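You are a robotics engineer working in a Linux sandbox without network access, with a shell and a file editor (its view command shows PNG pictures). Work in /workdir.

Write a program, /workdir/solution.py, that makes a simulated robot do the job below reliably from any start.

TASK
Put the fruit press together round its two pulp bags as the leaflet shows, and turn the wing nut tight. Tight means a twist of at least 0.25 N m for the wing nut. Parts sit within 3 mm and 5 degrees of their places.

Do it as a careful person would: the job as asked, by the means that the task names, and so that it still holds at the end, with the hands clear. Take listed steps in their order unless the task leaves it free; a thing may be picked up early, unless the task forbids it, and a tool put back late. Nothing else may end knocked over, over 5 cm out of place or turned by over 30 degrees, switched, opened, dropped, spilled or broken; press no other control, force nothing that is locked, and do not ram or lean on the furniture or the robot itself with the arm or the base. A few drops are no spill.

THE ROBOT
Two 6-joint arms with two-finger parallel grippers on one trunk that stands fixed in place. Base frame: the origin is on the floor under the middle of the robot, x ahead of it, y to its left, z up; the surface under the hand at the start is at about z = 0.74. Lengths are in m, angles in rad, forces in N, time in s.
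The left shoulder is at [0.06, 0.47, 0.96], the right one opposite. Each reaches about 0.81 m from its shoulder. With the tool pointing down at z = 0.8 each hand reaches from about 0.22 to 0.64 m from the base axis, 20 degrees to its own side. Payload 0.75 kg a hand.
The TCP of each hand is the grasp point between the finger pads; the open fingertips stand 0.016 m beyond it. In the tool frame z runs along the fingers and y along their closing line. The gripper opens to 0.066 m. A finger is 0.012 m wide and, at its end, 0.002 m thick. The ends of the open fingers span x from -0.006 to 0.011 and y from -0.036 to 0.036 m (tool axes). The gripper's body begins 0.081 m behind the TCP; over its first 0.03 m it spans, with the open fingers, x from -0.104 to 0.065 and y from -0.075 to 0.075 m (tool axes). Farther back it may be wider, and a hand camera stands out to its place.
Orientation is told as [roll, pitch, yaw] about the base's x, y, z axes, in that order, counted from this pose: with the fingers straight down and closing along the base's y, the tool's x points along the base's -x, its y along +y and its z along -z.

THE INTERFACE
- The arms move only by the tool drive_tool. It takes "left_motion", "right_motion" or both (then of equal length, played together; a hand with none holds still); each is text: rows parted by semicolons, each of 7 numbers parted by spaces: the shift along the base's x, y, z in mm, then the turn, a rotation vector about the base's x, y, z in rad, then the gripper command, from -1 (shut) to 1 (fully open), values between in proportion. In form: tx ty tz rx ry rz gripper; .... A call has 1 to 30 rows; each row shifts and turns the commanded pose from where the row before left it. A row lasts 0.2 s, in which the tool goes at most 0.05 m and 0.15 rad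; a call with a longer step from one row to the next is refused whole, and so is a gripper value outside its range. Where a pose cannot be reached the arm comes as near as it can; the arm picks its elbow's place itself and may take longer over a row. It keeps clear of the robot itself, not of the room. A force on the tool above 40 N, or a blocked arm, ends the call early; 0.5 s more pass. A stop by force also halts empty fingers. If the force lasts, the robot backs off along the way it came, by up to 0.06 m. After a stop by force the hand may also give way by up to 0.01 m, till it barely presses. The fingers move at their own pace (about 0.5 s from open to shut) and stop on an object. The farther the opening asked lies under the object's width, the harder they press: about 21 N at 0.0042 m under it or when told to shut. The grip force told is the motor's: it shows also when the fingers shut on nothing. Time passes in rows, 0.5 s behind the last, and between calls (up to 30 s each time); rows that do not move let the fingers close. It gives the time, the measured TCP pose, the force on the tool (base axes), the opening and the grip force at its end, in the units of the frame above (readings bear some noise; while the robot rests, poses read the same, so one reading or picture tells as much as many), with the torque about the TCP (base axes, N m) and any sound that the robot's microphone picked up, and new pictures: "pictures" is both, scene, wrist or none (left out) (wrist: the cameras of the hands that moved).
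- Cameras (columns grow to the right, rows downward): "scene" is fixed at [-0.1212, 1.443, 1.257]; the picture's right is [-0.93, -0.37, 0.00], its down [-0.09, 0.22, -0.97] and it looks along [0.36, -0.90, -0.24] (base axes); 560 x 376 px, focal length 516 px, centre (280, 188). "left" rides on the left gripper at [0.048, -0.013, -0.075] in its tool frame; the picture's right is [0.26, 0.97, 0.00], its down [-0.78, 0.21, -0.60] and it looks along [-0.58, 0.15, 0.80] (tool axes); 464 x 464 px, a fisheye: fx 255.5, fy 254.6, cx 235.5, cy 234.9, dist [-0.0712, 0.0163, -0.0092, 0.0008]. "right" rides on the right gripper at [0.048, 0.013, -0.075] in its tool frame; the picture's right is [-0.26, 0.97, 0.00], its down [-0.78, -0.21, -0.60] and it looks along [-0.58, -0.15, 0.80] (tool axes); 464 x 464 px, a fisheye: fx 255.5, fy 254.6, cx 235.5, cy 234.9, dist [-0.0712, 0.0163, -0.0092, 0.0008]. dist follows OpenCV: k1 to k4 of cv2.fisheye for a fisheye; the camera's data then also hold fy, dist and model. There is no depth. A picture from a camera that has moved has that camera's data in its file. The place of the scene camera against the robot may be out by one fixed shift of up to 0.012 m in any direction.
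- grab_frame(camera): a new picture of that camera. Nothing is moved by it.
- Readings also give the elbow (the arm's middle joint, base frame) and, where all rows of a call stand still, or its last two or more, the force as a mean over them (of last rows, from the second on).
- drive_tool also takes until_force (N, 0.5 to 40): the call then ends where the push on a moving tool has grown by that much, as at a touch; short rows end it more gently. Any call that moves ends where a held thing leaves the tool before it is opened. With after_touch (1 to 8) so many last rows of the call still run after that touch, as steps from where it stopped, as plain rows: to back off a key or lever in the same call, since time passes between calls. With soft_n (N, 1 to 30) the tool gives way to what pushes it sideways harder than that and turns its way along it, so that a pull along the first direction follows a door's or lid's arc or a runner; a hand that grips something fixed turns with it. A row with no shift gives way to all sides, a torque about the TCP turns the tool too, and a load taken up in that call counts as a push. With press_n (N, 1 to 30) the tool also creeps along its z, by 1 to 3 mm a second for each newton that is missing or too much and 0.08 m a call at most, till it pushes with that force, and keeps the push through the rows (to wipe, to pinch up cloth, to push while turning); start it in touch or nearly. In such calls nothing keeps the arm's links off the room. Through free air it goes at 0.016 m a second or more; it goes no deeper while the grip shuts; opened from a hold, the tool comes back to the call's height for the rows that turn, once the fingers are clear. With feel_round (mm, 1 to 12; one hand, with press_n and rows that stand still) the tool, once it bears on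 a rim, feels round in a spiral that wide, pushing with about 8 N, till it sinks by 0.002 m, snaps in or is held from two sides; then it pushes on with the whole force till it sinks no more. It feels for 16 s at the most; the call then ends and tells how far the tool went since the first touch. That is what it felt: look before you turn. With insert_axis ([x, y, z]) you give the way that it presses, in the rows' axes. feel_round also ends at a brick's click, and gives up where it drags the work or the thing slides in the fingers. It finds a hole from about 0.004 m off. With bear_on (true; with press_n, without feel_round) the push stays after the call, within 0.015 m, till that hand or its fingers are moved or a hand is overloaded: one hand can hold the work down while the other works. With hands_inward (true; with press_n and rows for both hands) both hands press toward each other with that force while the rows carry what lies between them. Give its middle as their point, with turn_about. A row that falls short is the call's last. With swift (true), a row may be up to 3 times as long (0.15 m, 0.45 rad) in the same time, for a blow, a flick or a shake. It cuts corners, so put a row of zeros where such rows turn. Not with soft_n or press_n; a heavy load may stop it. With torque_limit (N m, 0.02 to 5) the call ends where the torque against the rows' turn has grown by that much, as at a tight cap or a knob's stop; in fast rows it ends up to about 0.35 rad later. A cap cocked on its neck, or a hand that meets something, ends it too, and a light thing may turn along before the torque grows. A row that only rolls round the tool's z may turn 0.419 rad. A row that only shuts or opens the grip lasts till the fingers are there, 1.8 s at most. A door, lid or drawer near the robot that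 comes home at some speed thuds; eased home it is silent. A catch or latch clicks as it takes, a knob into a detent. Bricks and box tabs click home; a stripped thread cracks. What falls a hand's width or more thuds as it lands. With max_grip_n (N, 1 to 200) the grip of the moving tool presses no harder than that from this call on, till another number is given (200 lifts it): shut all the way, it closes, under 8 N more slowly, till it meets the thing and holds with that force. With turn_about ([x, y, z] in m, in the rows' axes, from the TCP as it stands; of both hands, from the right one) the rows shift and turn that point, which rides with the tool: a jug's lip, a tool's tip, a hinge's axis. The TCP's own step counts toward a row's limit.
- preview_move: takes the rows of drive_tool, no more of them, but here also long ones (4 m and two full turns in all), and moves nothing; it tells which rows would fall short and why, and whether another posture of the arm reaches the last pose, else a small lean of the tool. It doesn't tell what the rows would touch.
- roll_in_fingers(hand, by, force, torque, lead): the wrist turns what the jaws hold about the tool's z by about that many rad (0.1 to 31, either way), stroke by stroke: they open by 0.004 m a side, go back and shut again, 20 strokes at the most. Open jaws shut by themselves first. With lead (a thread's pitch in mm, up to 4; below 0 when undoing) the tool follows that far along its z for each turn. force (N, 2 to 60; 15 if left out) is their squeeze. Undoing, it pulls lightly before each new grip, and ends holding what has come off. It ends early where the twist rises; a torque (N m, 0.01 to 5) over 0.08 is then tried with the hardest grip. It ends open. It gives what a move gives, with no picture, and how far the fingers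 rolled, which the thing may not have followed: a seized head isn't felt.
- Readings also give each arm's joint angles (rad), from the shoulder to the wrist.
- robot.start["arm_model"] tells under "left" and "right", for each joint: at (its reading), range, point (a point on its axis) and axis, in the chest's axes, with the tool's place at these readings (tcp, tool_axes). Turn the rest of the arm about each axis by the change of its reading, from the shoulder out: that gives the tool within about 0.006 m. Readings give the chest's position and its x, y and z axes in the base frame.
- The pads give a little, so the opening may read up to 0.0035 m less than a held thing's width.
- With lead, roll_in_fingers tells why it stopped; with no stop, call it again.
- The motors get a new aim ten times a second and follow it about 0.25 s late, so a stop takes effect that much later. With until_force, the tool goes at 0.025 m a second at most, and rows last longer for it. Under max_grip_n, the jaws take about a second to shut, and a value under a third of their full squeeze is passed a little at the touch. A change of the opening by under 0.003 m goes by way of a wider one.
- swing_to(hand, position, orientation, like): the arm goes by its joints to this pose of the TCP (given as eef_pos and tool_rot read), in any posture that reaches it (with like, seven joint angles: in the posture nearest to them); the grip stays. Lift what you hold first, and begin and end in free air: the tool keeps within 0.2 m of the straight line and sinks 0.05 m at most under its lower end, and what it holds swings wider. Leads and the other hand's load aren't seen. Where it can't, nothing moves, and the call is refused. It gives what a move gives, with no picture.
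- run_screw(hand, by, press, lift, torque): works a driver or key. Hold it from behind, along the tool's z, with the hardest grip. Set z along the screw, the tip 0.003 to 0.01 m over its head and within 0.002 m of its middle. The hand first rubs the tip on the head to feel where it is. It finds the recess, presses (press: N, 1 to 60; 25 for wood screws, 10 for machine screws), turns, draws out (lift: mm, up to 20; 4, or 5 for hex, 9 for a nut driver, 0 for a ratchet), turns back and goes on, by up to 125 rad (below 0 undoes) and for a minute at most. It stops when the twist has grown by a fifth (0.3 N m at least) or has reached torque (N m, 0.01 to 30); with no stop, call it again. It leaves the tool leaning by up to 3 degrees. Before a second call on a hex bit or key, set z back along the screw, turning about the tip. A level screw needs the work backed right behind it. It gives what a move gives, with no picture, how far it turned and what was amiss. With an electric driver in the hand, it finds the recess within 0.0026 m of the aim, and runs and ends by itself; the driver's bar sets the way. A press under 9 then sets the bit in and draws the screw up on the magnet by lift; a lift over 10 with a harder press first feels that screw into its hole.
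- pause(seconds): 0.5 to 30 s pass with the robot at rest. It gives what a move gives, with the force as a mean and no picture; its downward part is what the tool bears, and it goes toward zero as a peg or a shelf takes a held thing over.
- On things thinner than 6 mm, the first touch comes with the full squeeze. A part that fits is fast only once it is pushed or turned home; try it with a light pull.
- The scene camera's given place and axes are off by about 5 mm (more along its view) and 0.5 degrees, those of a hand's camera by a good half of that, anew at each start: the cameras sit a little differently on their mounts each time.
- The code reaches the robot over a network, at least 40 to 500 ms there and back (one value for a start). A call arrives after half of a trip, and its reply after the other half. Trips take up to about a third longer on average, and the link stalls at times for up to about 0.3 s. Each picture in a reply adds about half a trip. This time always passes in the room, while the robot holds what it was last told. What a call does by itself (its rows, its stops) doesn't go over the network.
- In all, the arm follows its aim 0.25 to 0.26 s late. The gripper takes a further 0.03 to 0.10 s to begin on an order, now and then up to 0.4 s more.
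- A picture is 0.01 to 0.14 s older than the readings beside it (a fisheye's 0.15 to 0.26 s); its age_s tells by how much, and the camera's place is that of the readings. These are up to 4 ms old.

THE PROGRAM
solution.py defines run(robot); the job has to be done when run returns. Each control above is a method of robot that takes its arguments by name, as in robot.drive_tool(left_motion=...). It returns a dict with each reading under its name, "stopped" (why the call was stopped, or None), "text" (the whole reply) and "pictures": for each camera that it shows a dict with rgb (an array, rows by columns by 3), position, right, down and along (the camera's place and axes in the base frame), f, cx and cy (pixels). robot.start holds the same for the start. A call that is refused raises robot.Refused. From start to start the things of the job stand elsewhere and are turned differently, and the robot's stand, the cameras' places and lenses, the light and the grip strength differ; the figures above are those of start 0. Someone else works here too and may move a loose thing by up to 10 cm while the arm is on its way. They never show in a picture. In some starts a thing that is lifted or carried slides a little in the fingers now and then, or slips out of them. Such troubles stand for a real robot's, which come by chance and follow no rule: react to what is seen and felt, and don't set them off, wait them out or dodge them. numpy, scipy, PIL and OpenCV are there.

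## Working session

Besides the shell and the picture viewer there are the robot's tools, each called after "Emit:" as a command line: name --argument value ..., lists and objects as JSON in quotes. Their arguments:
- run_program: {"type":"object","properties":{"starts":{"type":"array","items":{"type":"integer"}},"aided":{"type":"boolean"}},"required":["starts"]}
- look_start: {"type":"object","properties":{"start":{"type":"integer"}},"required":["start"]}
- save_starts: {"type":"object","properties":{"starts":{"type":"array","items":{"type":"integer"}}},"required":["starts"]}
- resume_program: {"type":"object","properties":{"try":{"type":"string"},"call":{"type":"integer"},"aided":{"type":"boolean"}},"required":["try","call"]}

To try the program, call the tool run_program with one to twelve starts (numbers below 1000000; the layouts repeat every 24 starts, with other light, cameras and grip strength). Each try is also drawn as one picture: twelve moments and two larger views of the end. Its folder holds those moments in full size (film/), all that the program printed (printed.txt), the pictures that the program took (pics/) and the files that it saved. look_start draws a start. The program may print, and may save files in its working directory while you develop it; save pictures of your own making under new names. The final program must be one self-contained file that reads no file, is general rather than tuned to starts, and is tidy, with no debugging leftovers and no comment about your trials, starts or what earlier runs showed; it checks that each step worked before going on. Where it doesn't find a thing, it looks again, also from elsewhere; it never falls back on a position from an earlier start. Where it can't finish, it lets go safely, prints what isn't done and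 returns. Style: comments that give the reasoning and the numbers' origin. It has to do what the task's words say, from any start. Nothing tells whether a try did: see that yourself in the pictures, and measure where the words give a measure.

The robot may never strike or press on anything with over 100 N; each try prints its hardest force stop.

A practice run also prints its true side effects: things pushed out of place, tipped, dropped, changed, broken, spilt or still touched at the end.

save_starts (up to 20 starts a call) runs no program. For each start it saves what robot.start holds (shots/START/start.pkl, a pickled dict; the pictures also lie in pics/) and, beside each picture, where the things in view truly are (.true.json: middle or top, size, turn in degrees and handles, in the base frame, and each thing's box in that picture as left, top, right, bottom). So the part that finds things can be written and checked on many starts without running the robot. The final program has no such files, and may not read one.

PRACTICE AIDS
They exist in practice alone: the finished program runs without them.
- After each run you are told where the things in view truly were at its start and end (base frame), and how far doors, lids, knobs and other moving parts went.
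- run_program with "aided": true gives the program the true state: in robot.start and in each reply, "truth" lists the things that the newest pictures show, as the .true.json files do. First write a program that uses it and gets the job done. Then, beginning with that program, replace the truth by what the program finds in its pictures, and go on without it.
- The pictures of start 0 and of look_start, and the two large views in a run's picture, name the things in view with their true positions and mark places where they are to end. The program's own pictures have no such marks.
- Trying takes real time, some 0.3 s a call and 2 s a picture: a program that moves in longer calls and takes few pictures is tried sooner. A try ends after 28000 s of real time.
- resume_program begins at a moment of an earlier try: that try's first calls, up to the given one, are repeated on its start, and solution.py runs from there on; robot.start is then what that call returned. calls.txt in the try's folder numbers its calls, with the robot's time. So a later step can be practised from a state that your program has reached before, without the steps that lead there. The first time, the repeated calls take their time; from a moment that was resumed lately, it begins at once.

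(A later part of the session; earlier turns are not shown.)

View /workdir/v/a.png

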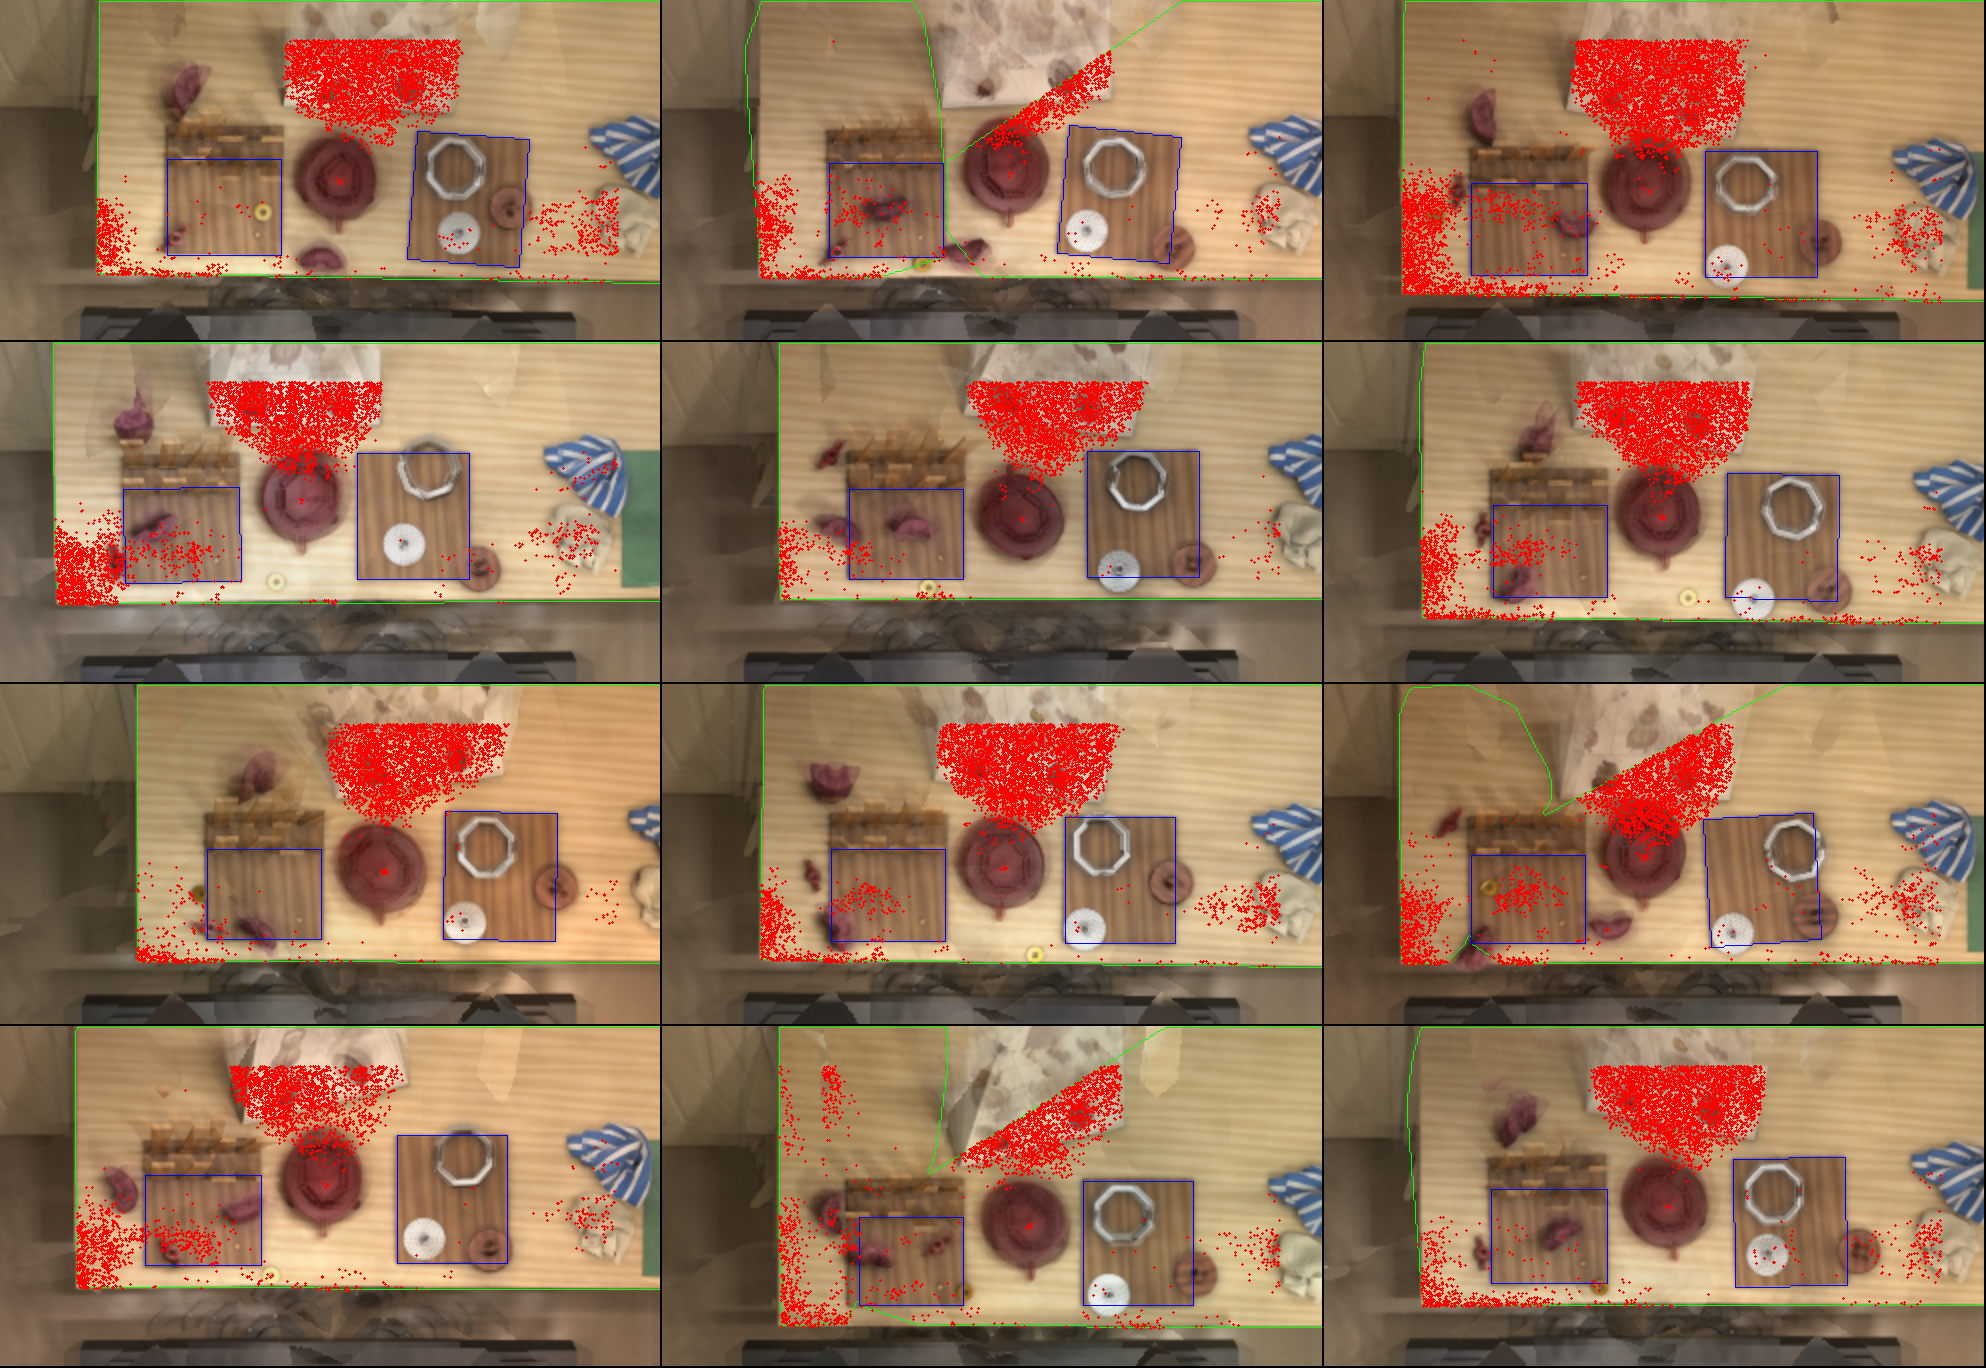

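```bash
cd /workdir && ls -la . src dev && wc -l src/*.py
```

```text
.:
total 88
drwxr-xr-x  9 agent agent  4096 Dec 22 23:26 .
drwxr-xr-x 22 root  root   4096 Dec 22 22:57 ..
drwxr-xr-x  3 agent agent  4096 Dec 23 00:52 dev
drwxr-xr-x  2 agent agent  4096 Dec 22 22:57 pics
drwxr-xr-x 30 agent agent  4096 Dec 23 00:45 runs
drwxr-xr-x 26 agent agent  4096 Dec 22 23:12 shots
-rw-r--r--  1 agent agent 45658 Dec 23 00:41 solution.py
drwxr-xr-x  2 agent agent  4096 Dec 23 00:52 src
drwxr-xr-x  3 agent agent  4096 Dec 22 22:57 start0
drwxr-xr-x  2 agent agent  4096 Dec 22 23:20 v

dev:
total 536
drwxr-xr-x 3 agent agent   4096 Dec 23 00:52 .
drwxr-xr-x 9 agent agent   4096 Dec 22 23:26 ..
drwxr-xr-x 2 agent agent   4096 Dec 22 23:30 __pycache__
-rw-r--r-- 1 agent agent    543 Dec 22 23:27 bag.pkl
-rw-r--r-- 1 agent agent   8611 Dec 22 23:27 base.py
-rw-r--r-- 1 agent agent    342 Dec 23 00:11 build.py
-rw-r--r-- 1 agent agent   1993 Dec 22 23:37 cal1.py
-rw-r--r-- 1 agent agent    602 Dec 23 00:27 cal2.pkl
-rw-r--r-- 1 agent agent   2174 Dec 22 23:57 cal2.py
-rw-r--r-- 1 agent agent    470 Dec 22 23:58 cal3.py
-rw-r--r-- 1 agent agent   1743 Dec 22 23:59 cal4.py
-rw-r--r-- 1 agent agent   1120 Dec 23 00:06 cal5.py
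-rw-r--r-- 1 agent agent    602 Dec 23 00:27 cal74.pkl
-rw-r--r-- 1 agent agent 184044 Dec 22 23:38 calA.pkl
-rw-r--r-- 1 agent agent 122760 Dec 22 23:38 calB.pkl
-rw-r--r-- 1 agent agent    566 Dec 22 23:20 crop.py
-rw-r--r-- 1 agent agent   1074 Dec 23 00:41 fake.py
-rw-r--r-- 1 agent agent    422 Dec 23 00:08 fg.py
-rw-r--r-- 1 agent agent   1122 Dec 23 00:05 fr.py
-rw-r--r-- 1 agent agent    555 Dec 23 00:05 fr2.py
-rw-r--r-- 1 agent agent   1289 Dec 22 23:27 hoop.pkl
-rw-r--r-- 1 agent agent   4478 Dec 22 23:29 kin.py
-rw-r--r-- 1 agent agent  76248 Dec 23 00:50 lab.pkl
-rw-r--r-- 1 agent agent   2412 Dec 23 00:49 lab.py
-rw-r--r-- 1 agent agent   5333 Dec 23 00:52 lib.py
-rw-r--r-- 1 agent agent   2468 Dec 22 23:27 m_pan.py
-rw-r--r-- 1 agent agent   2693 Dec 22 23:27 m_parts.py
-rw-r--r-- 1 agent agent    719 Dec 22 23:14 mont.py
-rw-r--r-- 1 agent agent    453 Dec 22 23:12 montage.py
-rw-r--r-- 1 agent agent    826 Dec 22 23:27 nut.pkl
-rw-r--r-- 1 agent agent   1779 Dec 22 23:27 pan.pkl
-rw-r--r-- 1 agent agent    713 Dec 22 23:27 plate.pkl
-rw-r--r-- 1 agent agent    370 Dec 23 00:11 rec.py
-rw-r--r-- 1 agent agent    713 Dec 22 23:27 screen.pkl
-rw-r--r-- 1 agent agent    953 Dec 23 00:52 t.py
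-rw-r--r-- 1 agent agent    432 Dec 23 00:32 t0.py
-rw-r--r-- 1 agent agent    826 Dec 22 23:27 washer.pkl
-rw-r--r-- 1 agent agent   1016 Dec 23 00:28 x1.py
-rw-r--r-- 1 agent agent   2110 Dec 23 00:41 x2.py

src:
total 76
drwxr-xr-x 2 agent agent  4096 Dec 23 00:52 .
drwxr-xr-x 9 agent agent  4096 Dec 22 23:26 ..
-rw-r--r-- 1 agent agent   445 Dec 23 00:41 00_head.py
-rw-r--r-- 1 agent agent  2799 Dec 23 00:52 10_geometry.py
-rw-r--r-- 1 agent agent  7918 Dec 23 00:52 20_arm.py
-rw-r--r-- 1 agent agent  2374 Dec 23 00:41 25_hand.py
-rw-r--r-- 1 agent agent  2057 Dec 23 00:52 27_colours.py
-rw-r--r-- 1 agent agent 13811 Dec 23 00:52 30_shapes.py
-rw-r--r-- 1 agent agent 11350 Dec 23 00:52 40_vision.py
-rw-r--r-- 1 agent agent  5895 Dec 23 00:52 50_room.py
-rw-r--r-- 1 agent agent  7395 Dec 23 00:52 55_finding.py
   18 src/00_head.py
  112 src/10_geometry.py
  152 src/20_arm.py
   47 src/25_hand.py
   36 src/27_colours.py
  276 src/30_shapes.py
  210 src/40_vision.py
  112 src/50_room.py
  135 src/55_finding.py
 1098 total
```

```bash
cd /workdir && cat src/00_head.py src/10_geometry.py src/20_arm.py src/25_hand.py
```

```text
"""Puts the fruit press together as its leaflet shows and turns the wing nut tight."""
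import functools
import itertools
import math
from typing import NamedTuple

import cv2
import numpy as np
from numpy.linalg import norm
from scipy import ndimage
from scipy.linalg import block_diag
from scipy.spatial.transform import Rotation


class Trouble(Exception):
    """A step did not work out; whoever catches this looks again and tries anew."""


# ---------------------------------------------------------------- geometry
# Poses are 4 x 4 matrices. Most helpers also take whole stacks of them.
DEG = np.pi / 180
UP = np.array([0.0, 0.0, 1.0])
RANDOM = np.random.default_rng(0)


def rot(w):
    return Rotation.from_rotvec(w).as_matrix()


def rotvec(R):
    return Rotation.from_matrix(R).as_rotvec()


def about(axis, angle):
    angle = np.asarray(angle, float)
    i, j = (axis + 1) % 3, (axis + 2) % 3
    R = np.zeros(angle.shape + (3, 3))
    R[..., axis, axis] = 1
    R[..., i, i] = R[..., j, j] = np.cos(angle)
    R[..., j, i] = np.sin(angle)
    R[..., i, j] = -R[..., j, i]
    return R


def rx(angle):
    return about(0, angle)


def ry(angle):
    return about(1, angle)


def rz(angle):
    return about(2, angle)


def pose(p=(0, 0, 0), R=np.eye(3)):
    p = np.asarray(p, float)
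    T = np.zeros(np.broadcast_shapes(p.shape[:-1], R.shape[:-2]) + (4, 4))
    T[..., :3, :3], T[..., :3, 3], T[..., 3, 3] = R, p, 1
    return T


def inv(T):
    R = T[..., :3, :3].swapaxes(-1, -2)
    return pose(-(R @ T[..., :3, 3:])[..., 0], R)


def apply(T, points):
    """Points (n x 3, or a single one) carried by each of the poses T."""
    points = np.asarray(points, float)
    if points.ndim == 1:
        return T[..., :3, :3] @ points + T[..., :3, 3]
    return points @ T[..., :3, :3].swapaxes(-1, -2) + T[..., None, :3, 3]


def shifted(T, d):
    return pose(T[..., :3, 3] + d, T[..., :3, :3])


def nudged(T, x):
    """T shifted by x[:3] and turned by x[3:] about its own origin, both in the outer axes."""
    return pose(T[..., :3, 3] + x[..., :3], rot(x[..., 3:]) @ T[..., :3, :3])


def gap(A, B):
    """The nudge that takes B to A."""
    turn = A[..., :3, :3] @ B[..., :3, :3].swapaxes(-1, -2)
    return np.concatenate([A[..., :3, 3] - B[..., :3, 3], rotvec(turn)], -1)


def unit(v):
    v = np.asarray(v, float)
    return v / (norm(v, axis=-1, keepdims=True) + 1e-12)


def wrap(angle, period=2 * np.pi):
    return (angle + period / 2) % period - period / 2


def heading(angle):
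    return rz(angle)[..., 0]


def yaw_of(T):
    return np.arctan2(T[..., 1, 0] - T[..., 0, 1], T[..., 0, 0] + T[..., 1, 1])


def tilt_of(T):
    return np.arccos(np.clip(T[..., 2, 2], -1, 1))


def grid(*axes):
    """Every combination of the given values, one a row."""
    return np.stack(np.meshgrid(*axes, indexing="ij"), -1).reshape(-1, len(axes))


def spread(*sigmas):
    return np.diag(np.square(np.hstack(sigmas)))


def carried(doubt, frame, point):
    """The doubt (covariance) of a nudge about a frame's origin and along its axes, told about the
    point and along the outer axes."""
    R = frame[:3, :3]
    J = block_diag(R, R)
    J[:3, 3:] = np.cross(R.T, point - frame[:3, 3]).T
    return J @ doubt @ J.T


# ---------------------------------------------------------------- arms
# Link lengths and joint ranges as robot.start["arm_model"] tells them. The joints are waist,
# shoulder, elbow, forearm roll, wrist pitch and hand roll. The ranges are cut short of a
# stretched elbow and a straight wrist, where drive_tool cannot follow.
UPPER_ARM, ELBOW_OFFSET, FOREARM, HAND = 0.3, 0.05955, 0.3, 0.1998
LOWEST = np.array([-1.9, -1.2, 0.42, -2.2, 0.25, -2.9])
HIGHEST = np.array([1.9, 1.17, 2.75, 2.2, 2.1, 2.9])
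DOWN = np.diag([-1.0, 1.0, -1.0])  # the tool's axes at roll = pitch = yaw = 0
FLANGE = ry(np.pi / 2)  # the tool's axes in those of the last link
FULL_OPENING = 0.066


class Arm:
    """One arm. Its methods take true joint angles: the readings plus the calibrated offsets."""

    def __init__(self, robot, side):
        self.robot, self.side = robot, side
        self.sign = 1 if side == "left" else -1
        self.shoulder = np.array([0.06, 0.47 * self.sign, 0.96])
        self.offset = np.zeros(6)
        self.take(robot.start)
        self.aim = self.read - self.friction(self.read)[0]  # the commanded joint angles
        self.aim_is_guess = True
        self.plan = self.q  # where the last move was meant to end
        self.grip = FULL_OPENING
        picture = robot.start["pictures"][side]
        axes = np.array([picture["right"], picture["down"], picture["along"]]).T
        self.mount = inv(self.fk(self.read)) @ pose(picture["position"], rot(rotvec(axes)))  # the fisheye's
        self.mount_doubt = None
        self.table_tint = None  # how the table looks in that camera
        self.load = None  # the thing that the hand holds, and its pose in the tool's axes

    def links(self, q):
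        """The tool's pose, a point on each joint's axis, and the axes."""
        q = np.moveaxis(q, -1, 0)
        waist = rz(q[0])
        upper = waist @ ry(q[1])
        fore = upper @ ry(q[2] - np.pi / 2)
        rolled = fore @ rx(q[3])
        hand = rolled @ ry(q[4]) @ rx(q[5])
        elbow = self.shoulder + upper @ [ELBOW_OFFSET, 0, UPPER_ARM]
        wrist = elbow + FOREARM * fore[..., 0]
        base = self.shoulder + 0 * elbow
        axes = [waist[..., 2], waist[..., 1], waist[..., 1], fore[..., 0], rolled[..., 1], hand[..., 0]]
        return (pose(wrist + HAND * hand[..., 0], hand @ FLANGE),
                np.stack([base, base, elbow, wrist, wrist, wrist], -2), np.stack(axes, -2))

    def fk(self, q):
        return self.links(q)[0]

    def ik(self, T):
        """Joint angles with the elbow up; NaN where the pose is out of reach."""
        x, y, z = np.moveaxis(T[..., :3, 3] - HAND * T[..., :3, 2] - self.shoulder, -1, 0)
        upper, kink = math.hypot(UPPER_ARM, ELBOW_OFFSET), math.atan2(ELBOW_OFFSET, UPPER_ARM)
        far = np.sqrt(x * x + y * y + z * z)
        with np.errstate(invalid="ignore"):
            rise = np.arccos((upper ** 2 + far ** 2 - FOREARM ** 2) / (2 * upper * far))
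            elbow = np.arccos((far ** 2 - upper ** 2 - FOREARM ** 2) / (2 * upper * FOREARM)) + kink
        waist, shoulder = np.arctan2(y, x), np.arctan2(np.hypot(x, y), z) - rise - kink
        M = (rz(waist) @ ry(shoulder + elbow - np.pi / 2)).swapaxes(-1, -2) @ T[..., :3, :3] @ FLANGE.T
        return np.stack([waist, shoulder, elbow, np.arctan2(M[..., 1, 0], -M[..., 2, 0]),
                         np.arccos(np.clip(M[..., 0, 0], -1, 1)),
                         np.arctan2(M[..., 0, 1], M[..., 0, 2])], -1)

    @staticmethod
    def slack(q):
        """How far the nearest joint is from the end of its range; below 0 if out of reach."""
        return np.nan_to_num(np.minimum(q - LOWEST, HIGHEST - q).min(-1), nan=-1.0)

    @property
    def q(self):
        return self.read + self.offset

    @property
    def tool(self):
        return self.fk(self.q)

    def take(self, reply):
        """Notes a reply's readings. The pose is read more finely than the joint angles are."""
        turn = Rotation.from_euler("xyz", reply[self.side + "_tool_rot"]).as_matrix()
        self.read = self.ik(pose(reply[self.side + "_eef_pos"], turn @ DOWN))
        self.opening = reply[self.side + "_opening"]
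        self.reply = reply

    def friction(self, q):
        """A joint rests within sag +- play of its aim and moves only at the edge of that band.
        Both grow with the arm's reach at the shoulder (measured as reading minus command)."""
        reach = norm((self.fk(q)[:3, 3] - self.shoulder)[:2])
        return (np.array([0, 0.003 + 0.036 * reach, 0.009, 0, 0.002, 0]),
                np.array([0.0035, 0.006 + 0.011 * reach, 0.0075, 0.001, 0.002, 0.001]))

    def sync(self):
        """Rows only add to the command, so swing_to sets it to a known pose, in free air."""
        aim = np.clip(self.read - self.friction(self.read)[0], LOWEST - 0.1, HIGHEST + 0.03)
        T = self.fk(aim)
        self.take(self.robot.swing_to(
            hand=self.side, position=T[:3, 3].tolist(), like=list(self.reply[self.side + "_joint angles"]),
            orientation=Rotation.from_matrix(T[:3, :3] @ DOWN).as_euler("xyz").tolist()))
        self.aim, self.aim_is_guess, self.plan = aim, False, self.q

    def drive(self, aims, pace=1.0, rest=0, **options):
        """Takes the command through the aims, straight in the joints; pace 1 is the top speed."""
        steps = []
        for aim in aims:
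            for count in itertools.count(1):
                T = self.fk(np.linspace(self.aim, aim, count + 1))
                rows = gap(T[1:], T[:-1])
                if (norm(rows[:, :3], axis=1).max() < 0.048 * pace
                        and norm(rows[:, 3:], axis=1).max() < 0.145 * pace
                        and np.abs(aim - self.aim).max() < 0.2 * count):
                    break
            steps.append(rows)
            self.aim = aim
        steps = np.vstack(steps + [np.zeros((rest, 6))]) * [1000, 1000, 1000, 1, 1, 1]
        jaws = 2 * self.grip / FULL_OPENING - 1
        rows = [" ".join("%.6f" % v for v in (*step, jaws)) for step in steps]
        for first in range(0, len(rows), 30):
            motion = {self.side + "_motion": ";".join(rows[first:first + 30])}
            self.take(self.robot.drive_tool(**motion, **options))
            if self.reply["stopped"] or "out of reach" in self.reply["text"]:
                self.aim = self.read - self.friction(self.read)[0]
                self.aim_is_guess, self.plan = True, self.q
                raise Trouble("the %s arm stopped (%s)" % (self.side, self.reply["stopped"] or "out of reach"))

    def move(self, path, pace=1.0, rest=0, **options):
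        """Follows the joint angles in path; each joint that has to move is led by its play."""
        aims = []
        for q in path:
            sag, play = self.friction(q)
            step = q - self.plan
            aims.append(q - self.offset - sag + np.sign(step) * (np.abs(step) > 0.001) * play)
            self.plan = q
        self.drive(aims, pace, rest, **options)

    def miss(self, goal, point):
        """How far a point that rides with the tool, and the tool's axes, are from their goal."""
        return gap(goal @ pose(point), self.tool @ pose(point))

    def trim(self, goal, point):
        """The change of the joints that takes out most of the miss. The wrist does most of it,
        having the least play; the rest is left because every move ends about 0.8 mm off by chance."""
        tool, centres, axes = self.links(self.q)
        J = np.hstack([np.cross(axes, apply(tool, point) - centres), axes]).T
        freedom = spread(0.002, 0.003, 0.003, 0.008, 0.008, 0.008)
        tolerance = spread(0.0003, 0.0003, 0.0005, 0.01, 0.01, 0.004)
        return 0.7 * freedom @ J.T @ np.linalg.solve(J @ freedom @ J.T + tolerance, self.miss(goal, point))

    def set_grip(self, opening, **options):
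        self.grip = min(opening, FULL_OPENING)
        self.drive([], rest=1, **options)


# ---------------------------------------------------------------- the hand
# Cuts through a finger, measured in pictures (m, tool axes): z, the finger's extent along x, and
# its inner and outer face along y, counted from the inside of its tip.
FINGER = np.array([[0.016, -0.002, 0.009, 0.000, 0.003],
                   [0.000, -0.007, 0.012, 0.001, 0.009],
                   [-0.036, -0.022, 0.021, 0.004, 0.025],
                   [-0.048, -0.027, 0.031, 0.005, 0.027],
                   [-0.081, -0.023, 0.025, 0.005, 0.031]])
PAD = np.array([0.003, 0, 0.008])  # the middle of where the fingers bear on what they hold


def finger_cut(z):
    return [np.interp(-z, -FINGER[:, 0], column) for column in FINGER.T[1:]]


def hand_balls():
    """Balls that fill the shut hand: their middles, how these move with the opening, their radii."""
    balls = []
    for z in (0.0143, 0.009, 0.002, -0.007, -0.018, -0.032, -0.048, -0.066):
        back, front, inner, outer = finger_cut(z)
        radius = (outer - inner) / 2
        balls += [(x, side * (inner + radius), z, side / 2, radius)
                  for x in np.linspace(back + 0.8 * radius, front - 0.8 * radius, 3) for side in (1, -1)]
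    balls += [(x, y, -0.093, 0, 0.018) for x in (-0.015, 0.015) for y in np.linspace(-0.064, 0.064, 7)]  # the rail
    for y in (-0.011, 0.011):  # the fisheye, and the second camera on its bracket
        balls += [(0.049, y, -0.086, 0, 0.02), (-0.095, y, -0.118, 0, 0.026), (-0.058, y, -0.128, 0, 0.024)]
    balls = np.array(balls + [(0, 0, z, 0, 0.045) for z in (-0.13, -0.17)])
    return balls[:, :3], np.outer(balls[:, 3], [0, 1, 0]), balls[:, 4]


BALLS, BALL_TRAVEL, BALL_RADII = hand_balls()


def arm_balls(arm, q, opening):
    """Balls that fill the hand and the forearm, for each of the postures q."""
    tool, centres, _ = arm.links(q)
    hand = apply(tool, BALLS + np.multiply.outer(opening, BALL_TRAVEL))
    forearm = np.linspace(centres[..., 3, :], centres[..., 2, :], 6, axis=-2)
    return np.concatenate([hand, forearm], -2), np.r_[BALL_RADII, [0.05] * 6]


def leaning(bearing, lean, roll=0.0):
    """The tool's axes with the fingers leaning from straight down toward the bearing.
    Unrolled, they close level, and the fisheye is on their lower side if the lean is positive."""
    return rz(bearing) @ ry(-np.asarray(lean)) @ DOWN @ rz(roll)
```

```bash
cd /workdir && cat src/27_colours.py src/30_shapes.py
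```

```text
# ---------------------------------------------------------------- colours
# A colour is told as log(red / green), log(green / blue) and log(red), less the same for the table
# in that camera, which takes out the light and the camera's cast. Each material lies along a line
# from lit to shaded. The ends, and the scatter round the line, were measured in pictures.
UNSEEN, UNKNOWN, GLARE, PINE, WALNUT, OAK, CHERRY, RED, PINK, BRASS, WHITE = range(11)
COLOURS = ((PINE, (-0.04, -0.01, 0.05), (0.04, 0.04, -0.4), 0.025),  # the table
           (WALNUT, (0.11, 0.02, -0.3), (0.17, 0.10, -0.8), 0.028),  # the boards
           (OAK, (0.16, 0.21, -0.1), (0.33, 0.38, -0.9), 0.04),  # the staves
           (CHERRY, (0.14, -0.11, -0.25), (0.36, 0.12, -1.1), 0.028),  # the plate
           (RED, (0.24, -0.20, -0.3), (0.70, -0.19, -0.7), 0.03),  # the pan and the nut, glossy
           (RED, (0.60, -0.08, -0.9), (1.50, -0.20, -1.4), 0.09),
           (PINK, (0.31, -0.29, -0.25), (0.56, -0.30, -1.2), 0.035),  # the bags
           (PINK, (0.45, -0.24, -0.9), (0.50, -0.14, -1.3), 0.04),
           (BRASS, (-0.08, 0.25, 0.1), (0.20, 0.90, -0.4), 0.08),  # the washer
           (WHITE, (-0.14, -0.23, 0.0), (-0.02, -0.09, -0.6), 0.03))  # steel and paper


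def tints(rgb):
    red, green, blue = np.moveaxis(np.log(rgb + np.float32(6)), -1, 0)
    return np.stack([red - green, green - blue, red], -1)


def materials(tint):
    """The likeliest material for each tint."""
    best, labels = np.full(tint.shape[:-1], np.inf), np.full(tint.shape[:-1], UNKNOWN, np.uint8)
    for label, lit, shaded, scatter in COLOURS:
        scale = np.float32([scatter, scatter, 0.22])
        off, line = (tint - np.float32(lit)) / scale, np.float32(np.subtract(shaded, lit)) / scale
        off -= np.clip(off @ line / (line @ line), 0, 1)[..., None] * line
        far = np.einsum("...i,...i", off, off)
        cost = np.where(far < 14, far + 4 * math.log(scatter), np.inf)
        labels[cost < best] = label
        best = np.minimum(best, cost)
    return labels


# ---------------------------------------------------------------- the parts' shapes
class Solids:
    """A union of solids, each the overlap of a box and a tube round that box's z axis."""

    def __init__(self, items=()):
        self.items = list(items)  # (pose, low corner, high corner, inner radius, outer radius)
        if self.items:
            frames, self.low, self.high, self.inner, self.outer = (np.array(v, float) for v in zip(*self.items))
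            self.into = inv(frames)

    def __add__(self, other):
        return Solids(self.items + other.items)

    def at(self, T):
        return Solids((T @ frame, *rest) for frame, *rest in self.items)

    def distance(self, points):
        """From each point to the nearest solid; below 0 inside."""
        local = apply(self.into, points)
        radius = np.hypot(local[..., 0], local[..., 1])
        x, y, z = np.moveaxis(np.maximum(self.low[:, None] - local, local - self.high[:, None]), -1, 0)
        bore = np.where(self.inner > 0, self.inner, -1)[:, None]
        flat = np.maximum(self.corner(x, y), np.maximum(radius - self.outer[:, None], bore - radius))
        return self.corner(flat, z).min(0)

    @staticmethod
    def corner(a, b):
        return np.where((a > 0) & (b > 0), np.hypot(a, b), np.maximum(a, b))

    def hide(self, eye, points, skin=0.0003):
        """Which points are hidden from the eye; those within skin of a surface lie on it."""
        if not self.items:
            return np.zeros(len(points), bool)
        start = apply(self.into, eye)[:, None]
        ray = apply(self.into, points) - start + 1e-12
        a, b = (self.low[:, None] + skin - start) / ray, (self.high[:, None] - skin - start) / ray
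        enter, leave = np.minimum(a, b).max(-1).clip(0, None), np.maximum(a, b).min(-1).clip(None, 1)
        start, ray = start[..., :2], ray[..., :2]
        nearest = np.clip(-(start * ray).sum(-1) / (ray * ray).sum(-1), enter, leave)
        near, first, last = (norm(start + t[..., None] * ray, axis=-1) for t in (nearest, enter, leave))
        return ((enter < leave) & (near < self.outer[:, None] - skin)
                & (np.maximum(first, last) > self.inner[:, None] + skin)).any(0)


def block(low, high, frame=np.eye(4)):
    return Solids([(frame, low, high, -1, 9)])


def tube(inner, outer, bottom, top, low=(-9, -9)):
    return Solids([(np.eye(4), (*low, bottom), (9, 9, top), inner or -1, outer)])


class Grip(NamedTuple):
    T: np.ndarray  # the tool's pose in the part's axes
    width: float
    opening: float
    cost: float


class Shape:
    """What a kind of part looks like, what room it takes, and how it can be held."""

    def __init__(self, name, material=UNKNOWN, turns=1, reversible_about=None):
        """It looks the same turns times in one turn about z, and upside down about the given height."""
        self.name, self.material = name, material
        self.alike = pose(R=rz(2 * np.pi * np.arange(turns) / turns))
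        if reversible_about:
            self.alike = np.vstack([self.alike, self.alike @ pose(2 * reversible_about * UP, rx(np.pi))])
        self.edges = np.zeros((0, 3, 3))  # a point, the edge's direction, the way to its brighter side
        self.barrels = []  # round sides, whose outline depends on the eye: radius and heights
        self.solids = Solids()
        self.grips = []

    def add(self, points, along, brighter=(0, 0, 0)):
        self.edges = np.concatenate([self.edges, np.stack(np.broadcast_arrays(points, along, brighter), 1)])

    def line(self, a, b, count, frame=np.eye(4), brighter=(0, 0, 0)):
        a, b = apply(frame, [a, b])
        self.add(a + np.outer(np.arange(count) + 0.5, b - a) / count, unit(b - a), frame[:3, :3] @ brighter)

    def arc(self, radius, z, count, half=np.pi, brighter=0):
        out = heading(half * ((2 * np.arange(count) + 1) / count - 1))
        self.add(radius * out + z * UP, np.cross(UP, out), brighter * out)

    def barrel(self, radius, bottom, top, count):
        self.barrels += [(radius, bottom + (top - bottom) * (i + 0.5) / count) for i in range(count)]

    def ring(self, inner, outer, bottom, top, count, sides):
        self.solids += tube(inner, outer, bottom, top)
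        self.arc(outer, bottom, count)
        self.arc(outer, top, count)
        self.barrel(outer, bottom, top, sides)

    def box(self, low, high, counts, frame=np.eye(4)):
        self.solids += block(low, high, frame)
        for corner in itertools.product(*zip(low, high)):
            for axis in range(3):
                if corner[axis] == low[axis]:
                    self.line(corner, np.where(np.arange(3) == axis, high, corner), counts[axis], frame)

    def pinch(self, point, turn, width, leans, cost=0.0, gap=0.006):
        """Adds grips that close along y, turned about z, and open by gap a side. The pads lie at
        the point or, where the fingertips would have no room, a little short of it."""
        for lean, short in itertools.product(np.radians(leans), (0, 0.003, 0.006)):
            R = leaning(turn, lean)
            # With the fisheye on top, the fingers hide what hangs from them.
            price = cost + 100 * short + 0.8 * (lean - 0.15) ** 2 + max(0, -lean)
            self.grips.append(Grip(pose(point - R @ (PAD + short * UP), R), width,
                                   min(width + 2 * gap, FULL_OPENING), price))

    def done(self, bulk=None, coloured=(0, 1)):
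        """bulk is a simpler body to keep clear of; coloured, the heights between which the part shows
        its material. Grips that run into the part itself are dropped."""
        self.bulk = bulk or self.solids
        points = self.edges[:, 0]
        self.middle = (points.min(0) + points.max(0)) / 2
        self.reach = norm(points - self.middle, axis=1).max()
        self.skin = points[::1 + len(points) // 80]
        # Points just inside the edges show the part's colour from wherever it is seen.
        inner = RANDOM.choice(points, 4000) + RANDOM.normal(0, 0.002, (4000, 3))
        inner = inner[(coloured[0] < inner[:, 2]) & (inner[:, 2] < coloured[1])]
        depth = -self.solids.distance(inner)
        self.body = inner[depth > 0.4 * depth.max()][:48]
        self.grips = [grip for grip in self.grips if min(
            self.solids.distance(apply(grip.T, BALLS + grip.opening * BALL_TRAVEL)) - BALL_RADII) > 0.0003]
        return self

    def outline(self, eye):
        """The edges as seen from the eye (in the shape's own axes), hidden ones too."""
        if not self.barrels:
            return self.edges
        radius, z = np.tile(np.array(self.barrels).T, 2)
        aside = np.arccos(np.minimum(1, radius / norm(eye[:2]))) * np.repeat([1, -1], len(self.barrels))
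        points = radius[:, None] * heading(math.atan2(eye[1], eye[0]) + aside) + np.outer(z, UP)
        return np.concatenate([self.edges, np.stack(np.broadcast_arrays(points, UP, 0 * UP), 1)])


# The sizes (m) were measured in close pictures. Each part's origin is in the middle of its base.
FLOOR, SOCKET_TOP, RIM_TOP, SPINDLE_TOP = 0.0428, 0.0643, 0.0607, 0.2  # the pan, above the table
PAN_RADIUS, SOCKET_RADIUS = 0.105, 0.0633


def pan_shape():
    """x points at the spout."""
    s = Shape("pan", RED)
    s.solids = tube(0, 0.105, 0.0396, FLOOR) + tube(0.1015, 0.105, FLOOR, RIM_TOP) + tube(0, 0.007, 0, 0.199)
    s.arc(0.105, RIM_TOP, 96)
    s.arc(0.1015, RIM_TOP, 96, brighter=1)
    s.arc(0.1056, 0.0396, 96)
    s.arc(0.0991, FLOOR, 96, brighter=-1)
    s.arc(0.007, FLOOR, 12)
    s.arc(0.0058, SPINDLE_TOP, 24)
    s.barrel(0.007, FLOOR, 0.196, 30)
    for k in range(8):
        frame = pose(R=rz(k * np.pi / 4))
        for near, far, side in ((0.0552, 0.0586, -1), (0.0682, 0.0714, 1)):
            s.solids += block((near, -0.0238, FLOOR), (far, 0.0238, SOCKET_TOP), frame)
            s.solids += block((0.0552, side * 0.0221 - 0.0017, FLOOR), (0.0714, side * 0.0221 + 0.0017, SOCKET_TOP),
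                              frame)
            s.line((0.0586, side * 0.0205, SOCKET_TOP), (0.0682, side * 0.0205, SOCKET_TOP), 3, frame, (0, side, 0))
            s.line((0.0586, side * 0.0238, SOCKET_TOP), (0.0714, side * 0.0238, SOCKET_TOP), 3, frame, (0, -side, 0))
            s.line((0.0714, side * 0.0238, FLOOR), (0.0714, side * 0.0238, SOCKET_TOP), 5, frame)
        # The walls' tops catch the light, and their feet lie in shadow.
        for x, half, z, brighter in ((0.0552, 0.0238, SOCKET_TOP, 1), (0.0586, 0.0205, SOCKET_TOP, -1),
                                     (0.0682, 0.0205, SOCKET_TOP, 1), (0.0714, 0.0238, SOCKET_TOP, -1),
                                     (0.0552, 0.0238, FLOOR, -1), (0.0714, 0.0238, FLOOR, 1)):
            s.line((x, -half, z), (x, half, z), 8, frame, (brighter, 0, 0))
    return s.done(tube(0, 0.105, 0, FLOOR) + tube(0.1015, 0.105, 0, RIM_TOP) + tube(0.0552, 0.0755, 0, SOCKET_TOP)
                  + tube(0, 0.007, 0, SPINDLE_TOP) + block((0.1, -0.008, 0), (0.137, 0.008, 0.045)), (0, RIM_TOP))


def screen_shape():
    s = Shape("drain screen", WHITE, 24)
    s.solids = tube(0.008, 0.0525, 0, 0.002)
    s.arc(0.0525, 0.002, 64)
    s.ring(0.008, 0.011, 0.002, 0.022, 16, 4)
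    s.arc(0.008, 0.022, 16, brighter=1)
    s.pinch((0, 0, 0.014), 0, 0.022, (0, 20, 30, 36, 42, 48, -50, -56), gap=0.005)
    return s.done()


def bag_shape():
    """Half a ring; x points from the flat face to the round one."""
    s = Shape("pulp bag", PINK, reversible_about=0.04)
    s.solids = tube(0.0135, 0.052, 0, 0.08, low=(0.003, -9))
    s.barrel(0.052, 0, 0.08, 14)
    for z in (0, 0.08):
        s.arc(0.052, z, 32, half=math.acos(0.003 / 0.052))
        s.arc(0.0135, z, 8, half=math.acos(0.003 / 0.0135))
    for side in (1, -1):
        for a, b, count in (((0.0132, 0), (0.0519, 0), 7), ((0.0132, 0.08), (0.0519, 0.08), 7),
                            ((0.0519, 0), (0.0519, 0.08), 12)):
            s.line((0.003, side * a[0], a[1]), (0.003, side * b[0], b[1]), count)
        # Beside the notch the fingers clear the spindle; through the notch they hold more surely.
        s.pinch((0.0265, -side * 0.021, 0.07), side * np.pi / 2, 0.047, (20, 30, 40, 50), cost=0.2, gap=0.007)
        s.pinch((0.0328, 0, 0.068), side * np.pi / 2, 0.039, (0, 15, 30), gap=0.005)
    return s.done()


def stave_shape():
    """x runs through its thickness."""
    s = Shape("stave", OAK, 2, reversible_about=0.055)
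    s.box((-0.0045, -0.02, 0), (0.0045, 0.02, 0.11), (4, 8, 16))
    for lean in (0, 12, 24, 36, 48, 58):
        s.pinch((0, -0.01 * math.sin(lean * DEG), 0.098), np.pi / 2, 0.009, [lean], gap=0.005)
    s.pinch((0, 0, 0.099), 0, 0.04, (0, 15, 30, 45, 58, 70), cost=0.6, gap=0.004)
    return s.done()


def hoop_shape():
    """An eight-sided skirt under a flange; the two lugs stand on the y axis."""
    s = Shape("basket hoop", WHITE, 2)
    half, bulk = math.tan(np.pi / 8), tube(0.0595, 0.078, 0, 0.022)
    for k in range(8):
        frame = pose(R=rz(k * np.pi / 4))
        s.solids += block((0.070, -0.073 * half, 0), (0.073, 0.073 * half, 0.022), frame)
        s.solids += block((0.0595, -0.073 * half, 0.019), (0.073, 0.073 * half, 0.022), frame)
        for x, z in ((0.073, 0), (0.073, 0.022), (0.0595, 0.022)):
            s.line((x, -x * half, z), (x, x * half, z), 8, frame)
        s.line((0.073, 0.073 * half, 0), (0.073, 0.073 * half, 0.022), 3, frame)
    for side in (1, -1):
        lug = (0.064, -0.013, 0.022), (0.0705, 0.013, 0.041)
        s.box(*lug, (2, 6, 5), pose(R=rz(side * np.pi / 2)))
        bulk += block(*lug, pose(R=rz(side * np.pi / 2)))
        s.pinch((0, side * 0.0673, 0.033), 0, 0.0065, (0, 12, 24, 36, 45))
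    return s.done(bulk, (0.019, 1))  # the skirt mirrors what is round it


def plate_shape():
    s = Shape("pressing plate", CHERRY, 24)
    s.ring(0.008, 0.0545, 0, 0.015, 56, 2)
    s.ring(0.008, 0.02, 0.015, 0.05, 28, 6)
    s.arc(0.008, 0.05, 20, brighter=1)
    s.pinch((0, 0, 0.036), 0, 0.04, (0, 12, 24, 36, 45))
    return s.done()


def washer_shape():
    s = Shape("thrust washer", BRASS, 24, reversible_about=0.003)
    s.ring(0.008, 0.021, 0, 0.006, 36, 1)
    s.arc(0.008, 0.006, 16)
    for lean in (0, 12, 24, 36, 45):  # the lowest corner of the fingertips ends 0.5 mm over its base
        ahead, down = math.sin(lean * DEG), math.cos(lean * DEG)
        s.pinch((-0.004 * ahead, 0, 0.0005 + 0.008 * down + 0.0055 * ahead), 0, 0.042, [lean], cost=lean / 60)
    return s.done()


def nut_shape():
    """The wings lie along x."""
    s = Shape("wing nut", RED, 2)
    s.ring(0.0075, 0.016, 0, 0.026, 28, 5)
    s.arc(0.0075, 0.026, 16)
    wing = (0.0155, 0.006), (0.04, 0.0135), (0.0445, 0.03), (0.041, 0.036), (0.028, 0.0355), (0.0155, 0.0256)
    for turn in (0, np.pi):
        s.solids += block((0.016, -0.004, 0.0015), (0.045, 0.004, 0.022), pose(R=rz(turn) @ ry(-17 * DEG)))
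        for y, (a, b, count) in itertools.product((0.004, -0.004), zip(wing, wing[1:], (6, 5, 2, 3, 4))):
            s.line((a[0], y, a[1]), (b[0], y, b[1]), count, pose(R=rz(turn)))
    s.pinch((0, 0, 0.014), 0, 0.032, (0, 15, 30, 42))
    return s.done()


def fingers_shape():
    """The outline of the open fingers as their own fisheye sees it, in the tool's axes."""
    s = Shape("fingers")
    for side in (1, -1):
        s.line((-0.0014, side * 0.0331, 0.015), (-0.0171, side * 0.0374, -0.029), 20, brighter=(0, -side, 0))
        s.line((0.0086, side * 0.0365, 0.015), (0.0169, side * 0.0527, -0.025), 20, brighter=(1, 0, 0))
        s.line((-0.001, side * 0.0331, 0.0157), (0.007, side * 0.0331, 0.0157), 8, brighter=(0, 0, 1))
    return s


PAN, SCREEN, BAG, STAVE = pan_shape(), screen_shape(), bag_shape(), stave_shape()
HOOP, PLATE, WASHER, NUT = hoop_shape(), plate_shape(), washer_shape(), nut_shape()
FINGERS = fingers_shape()
```

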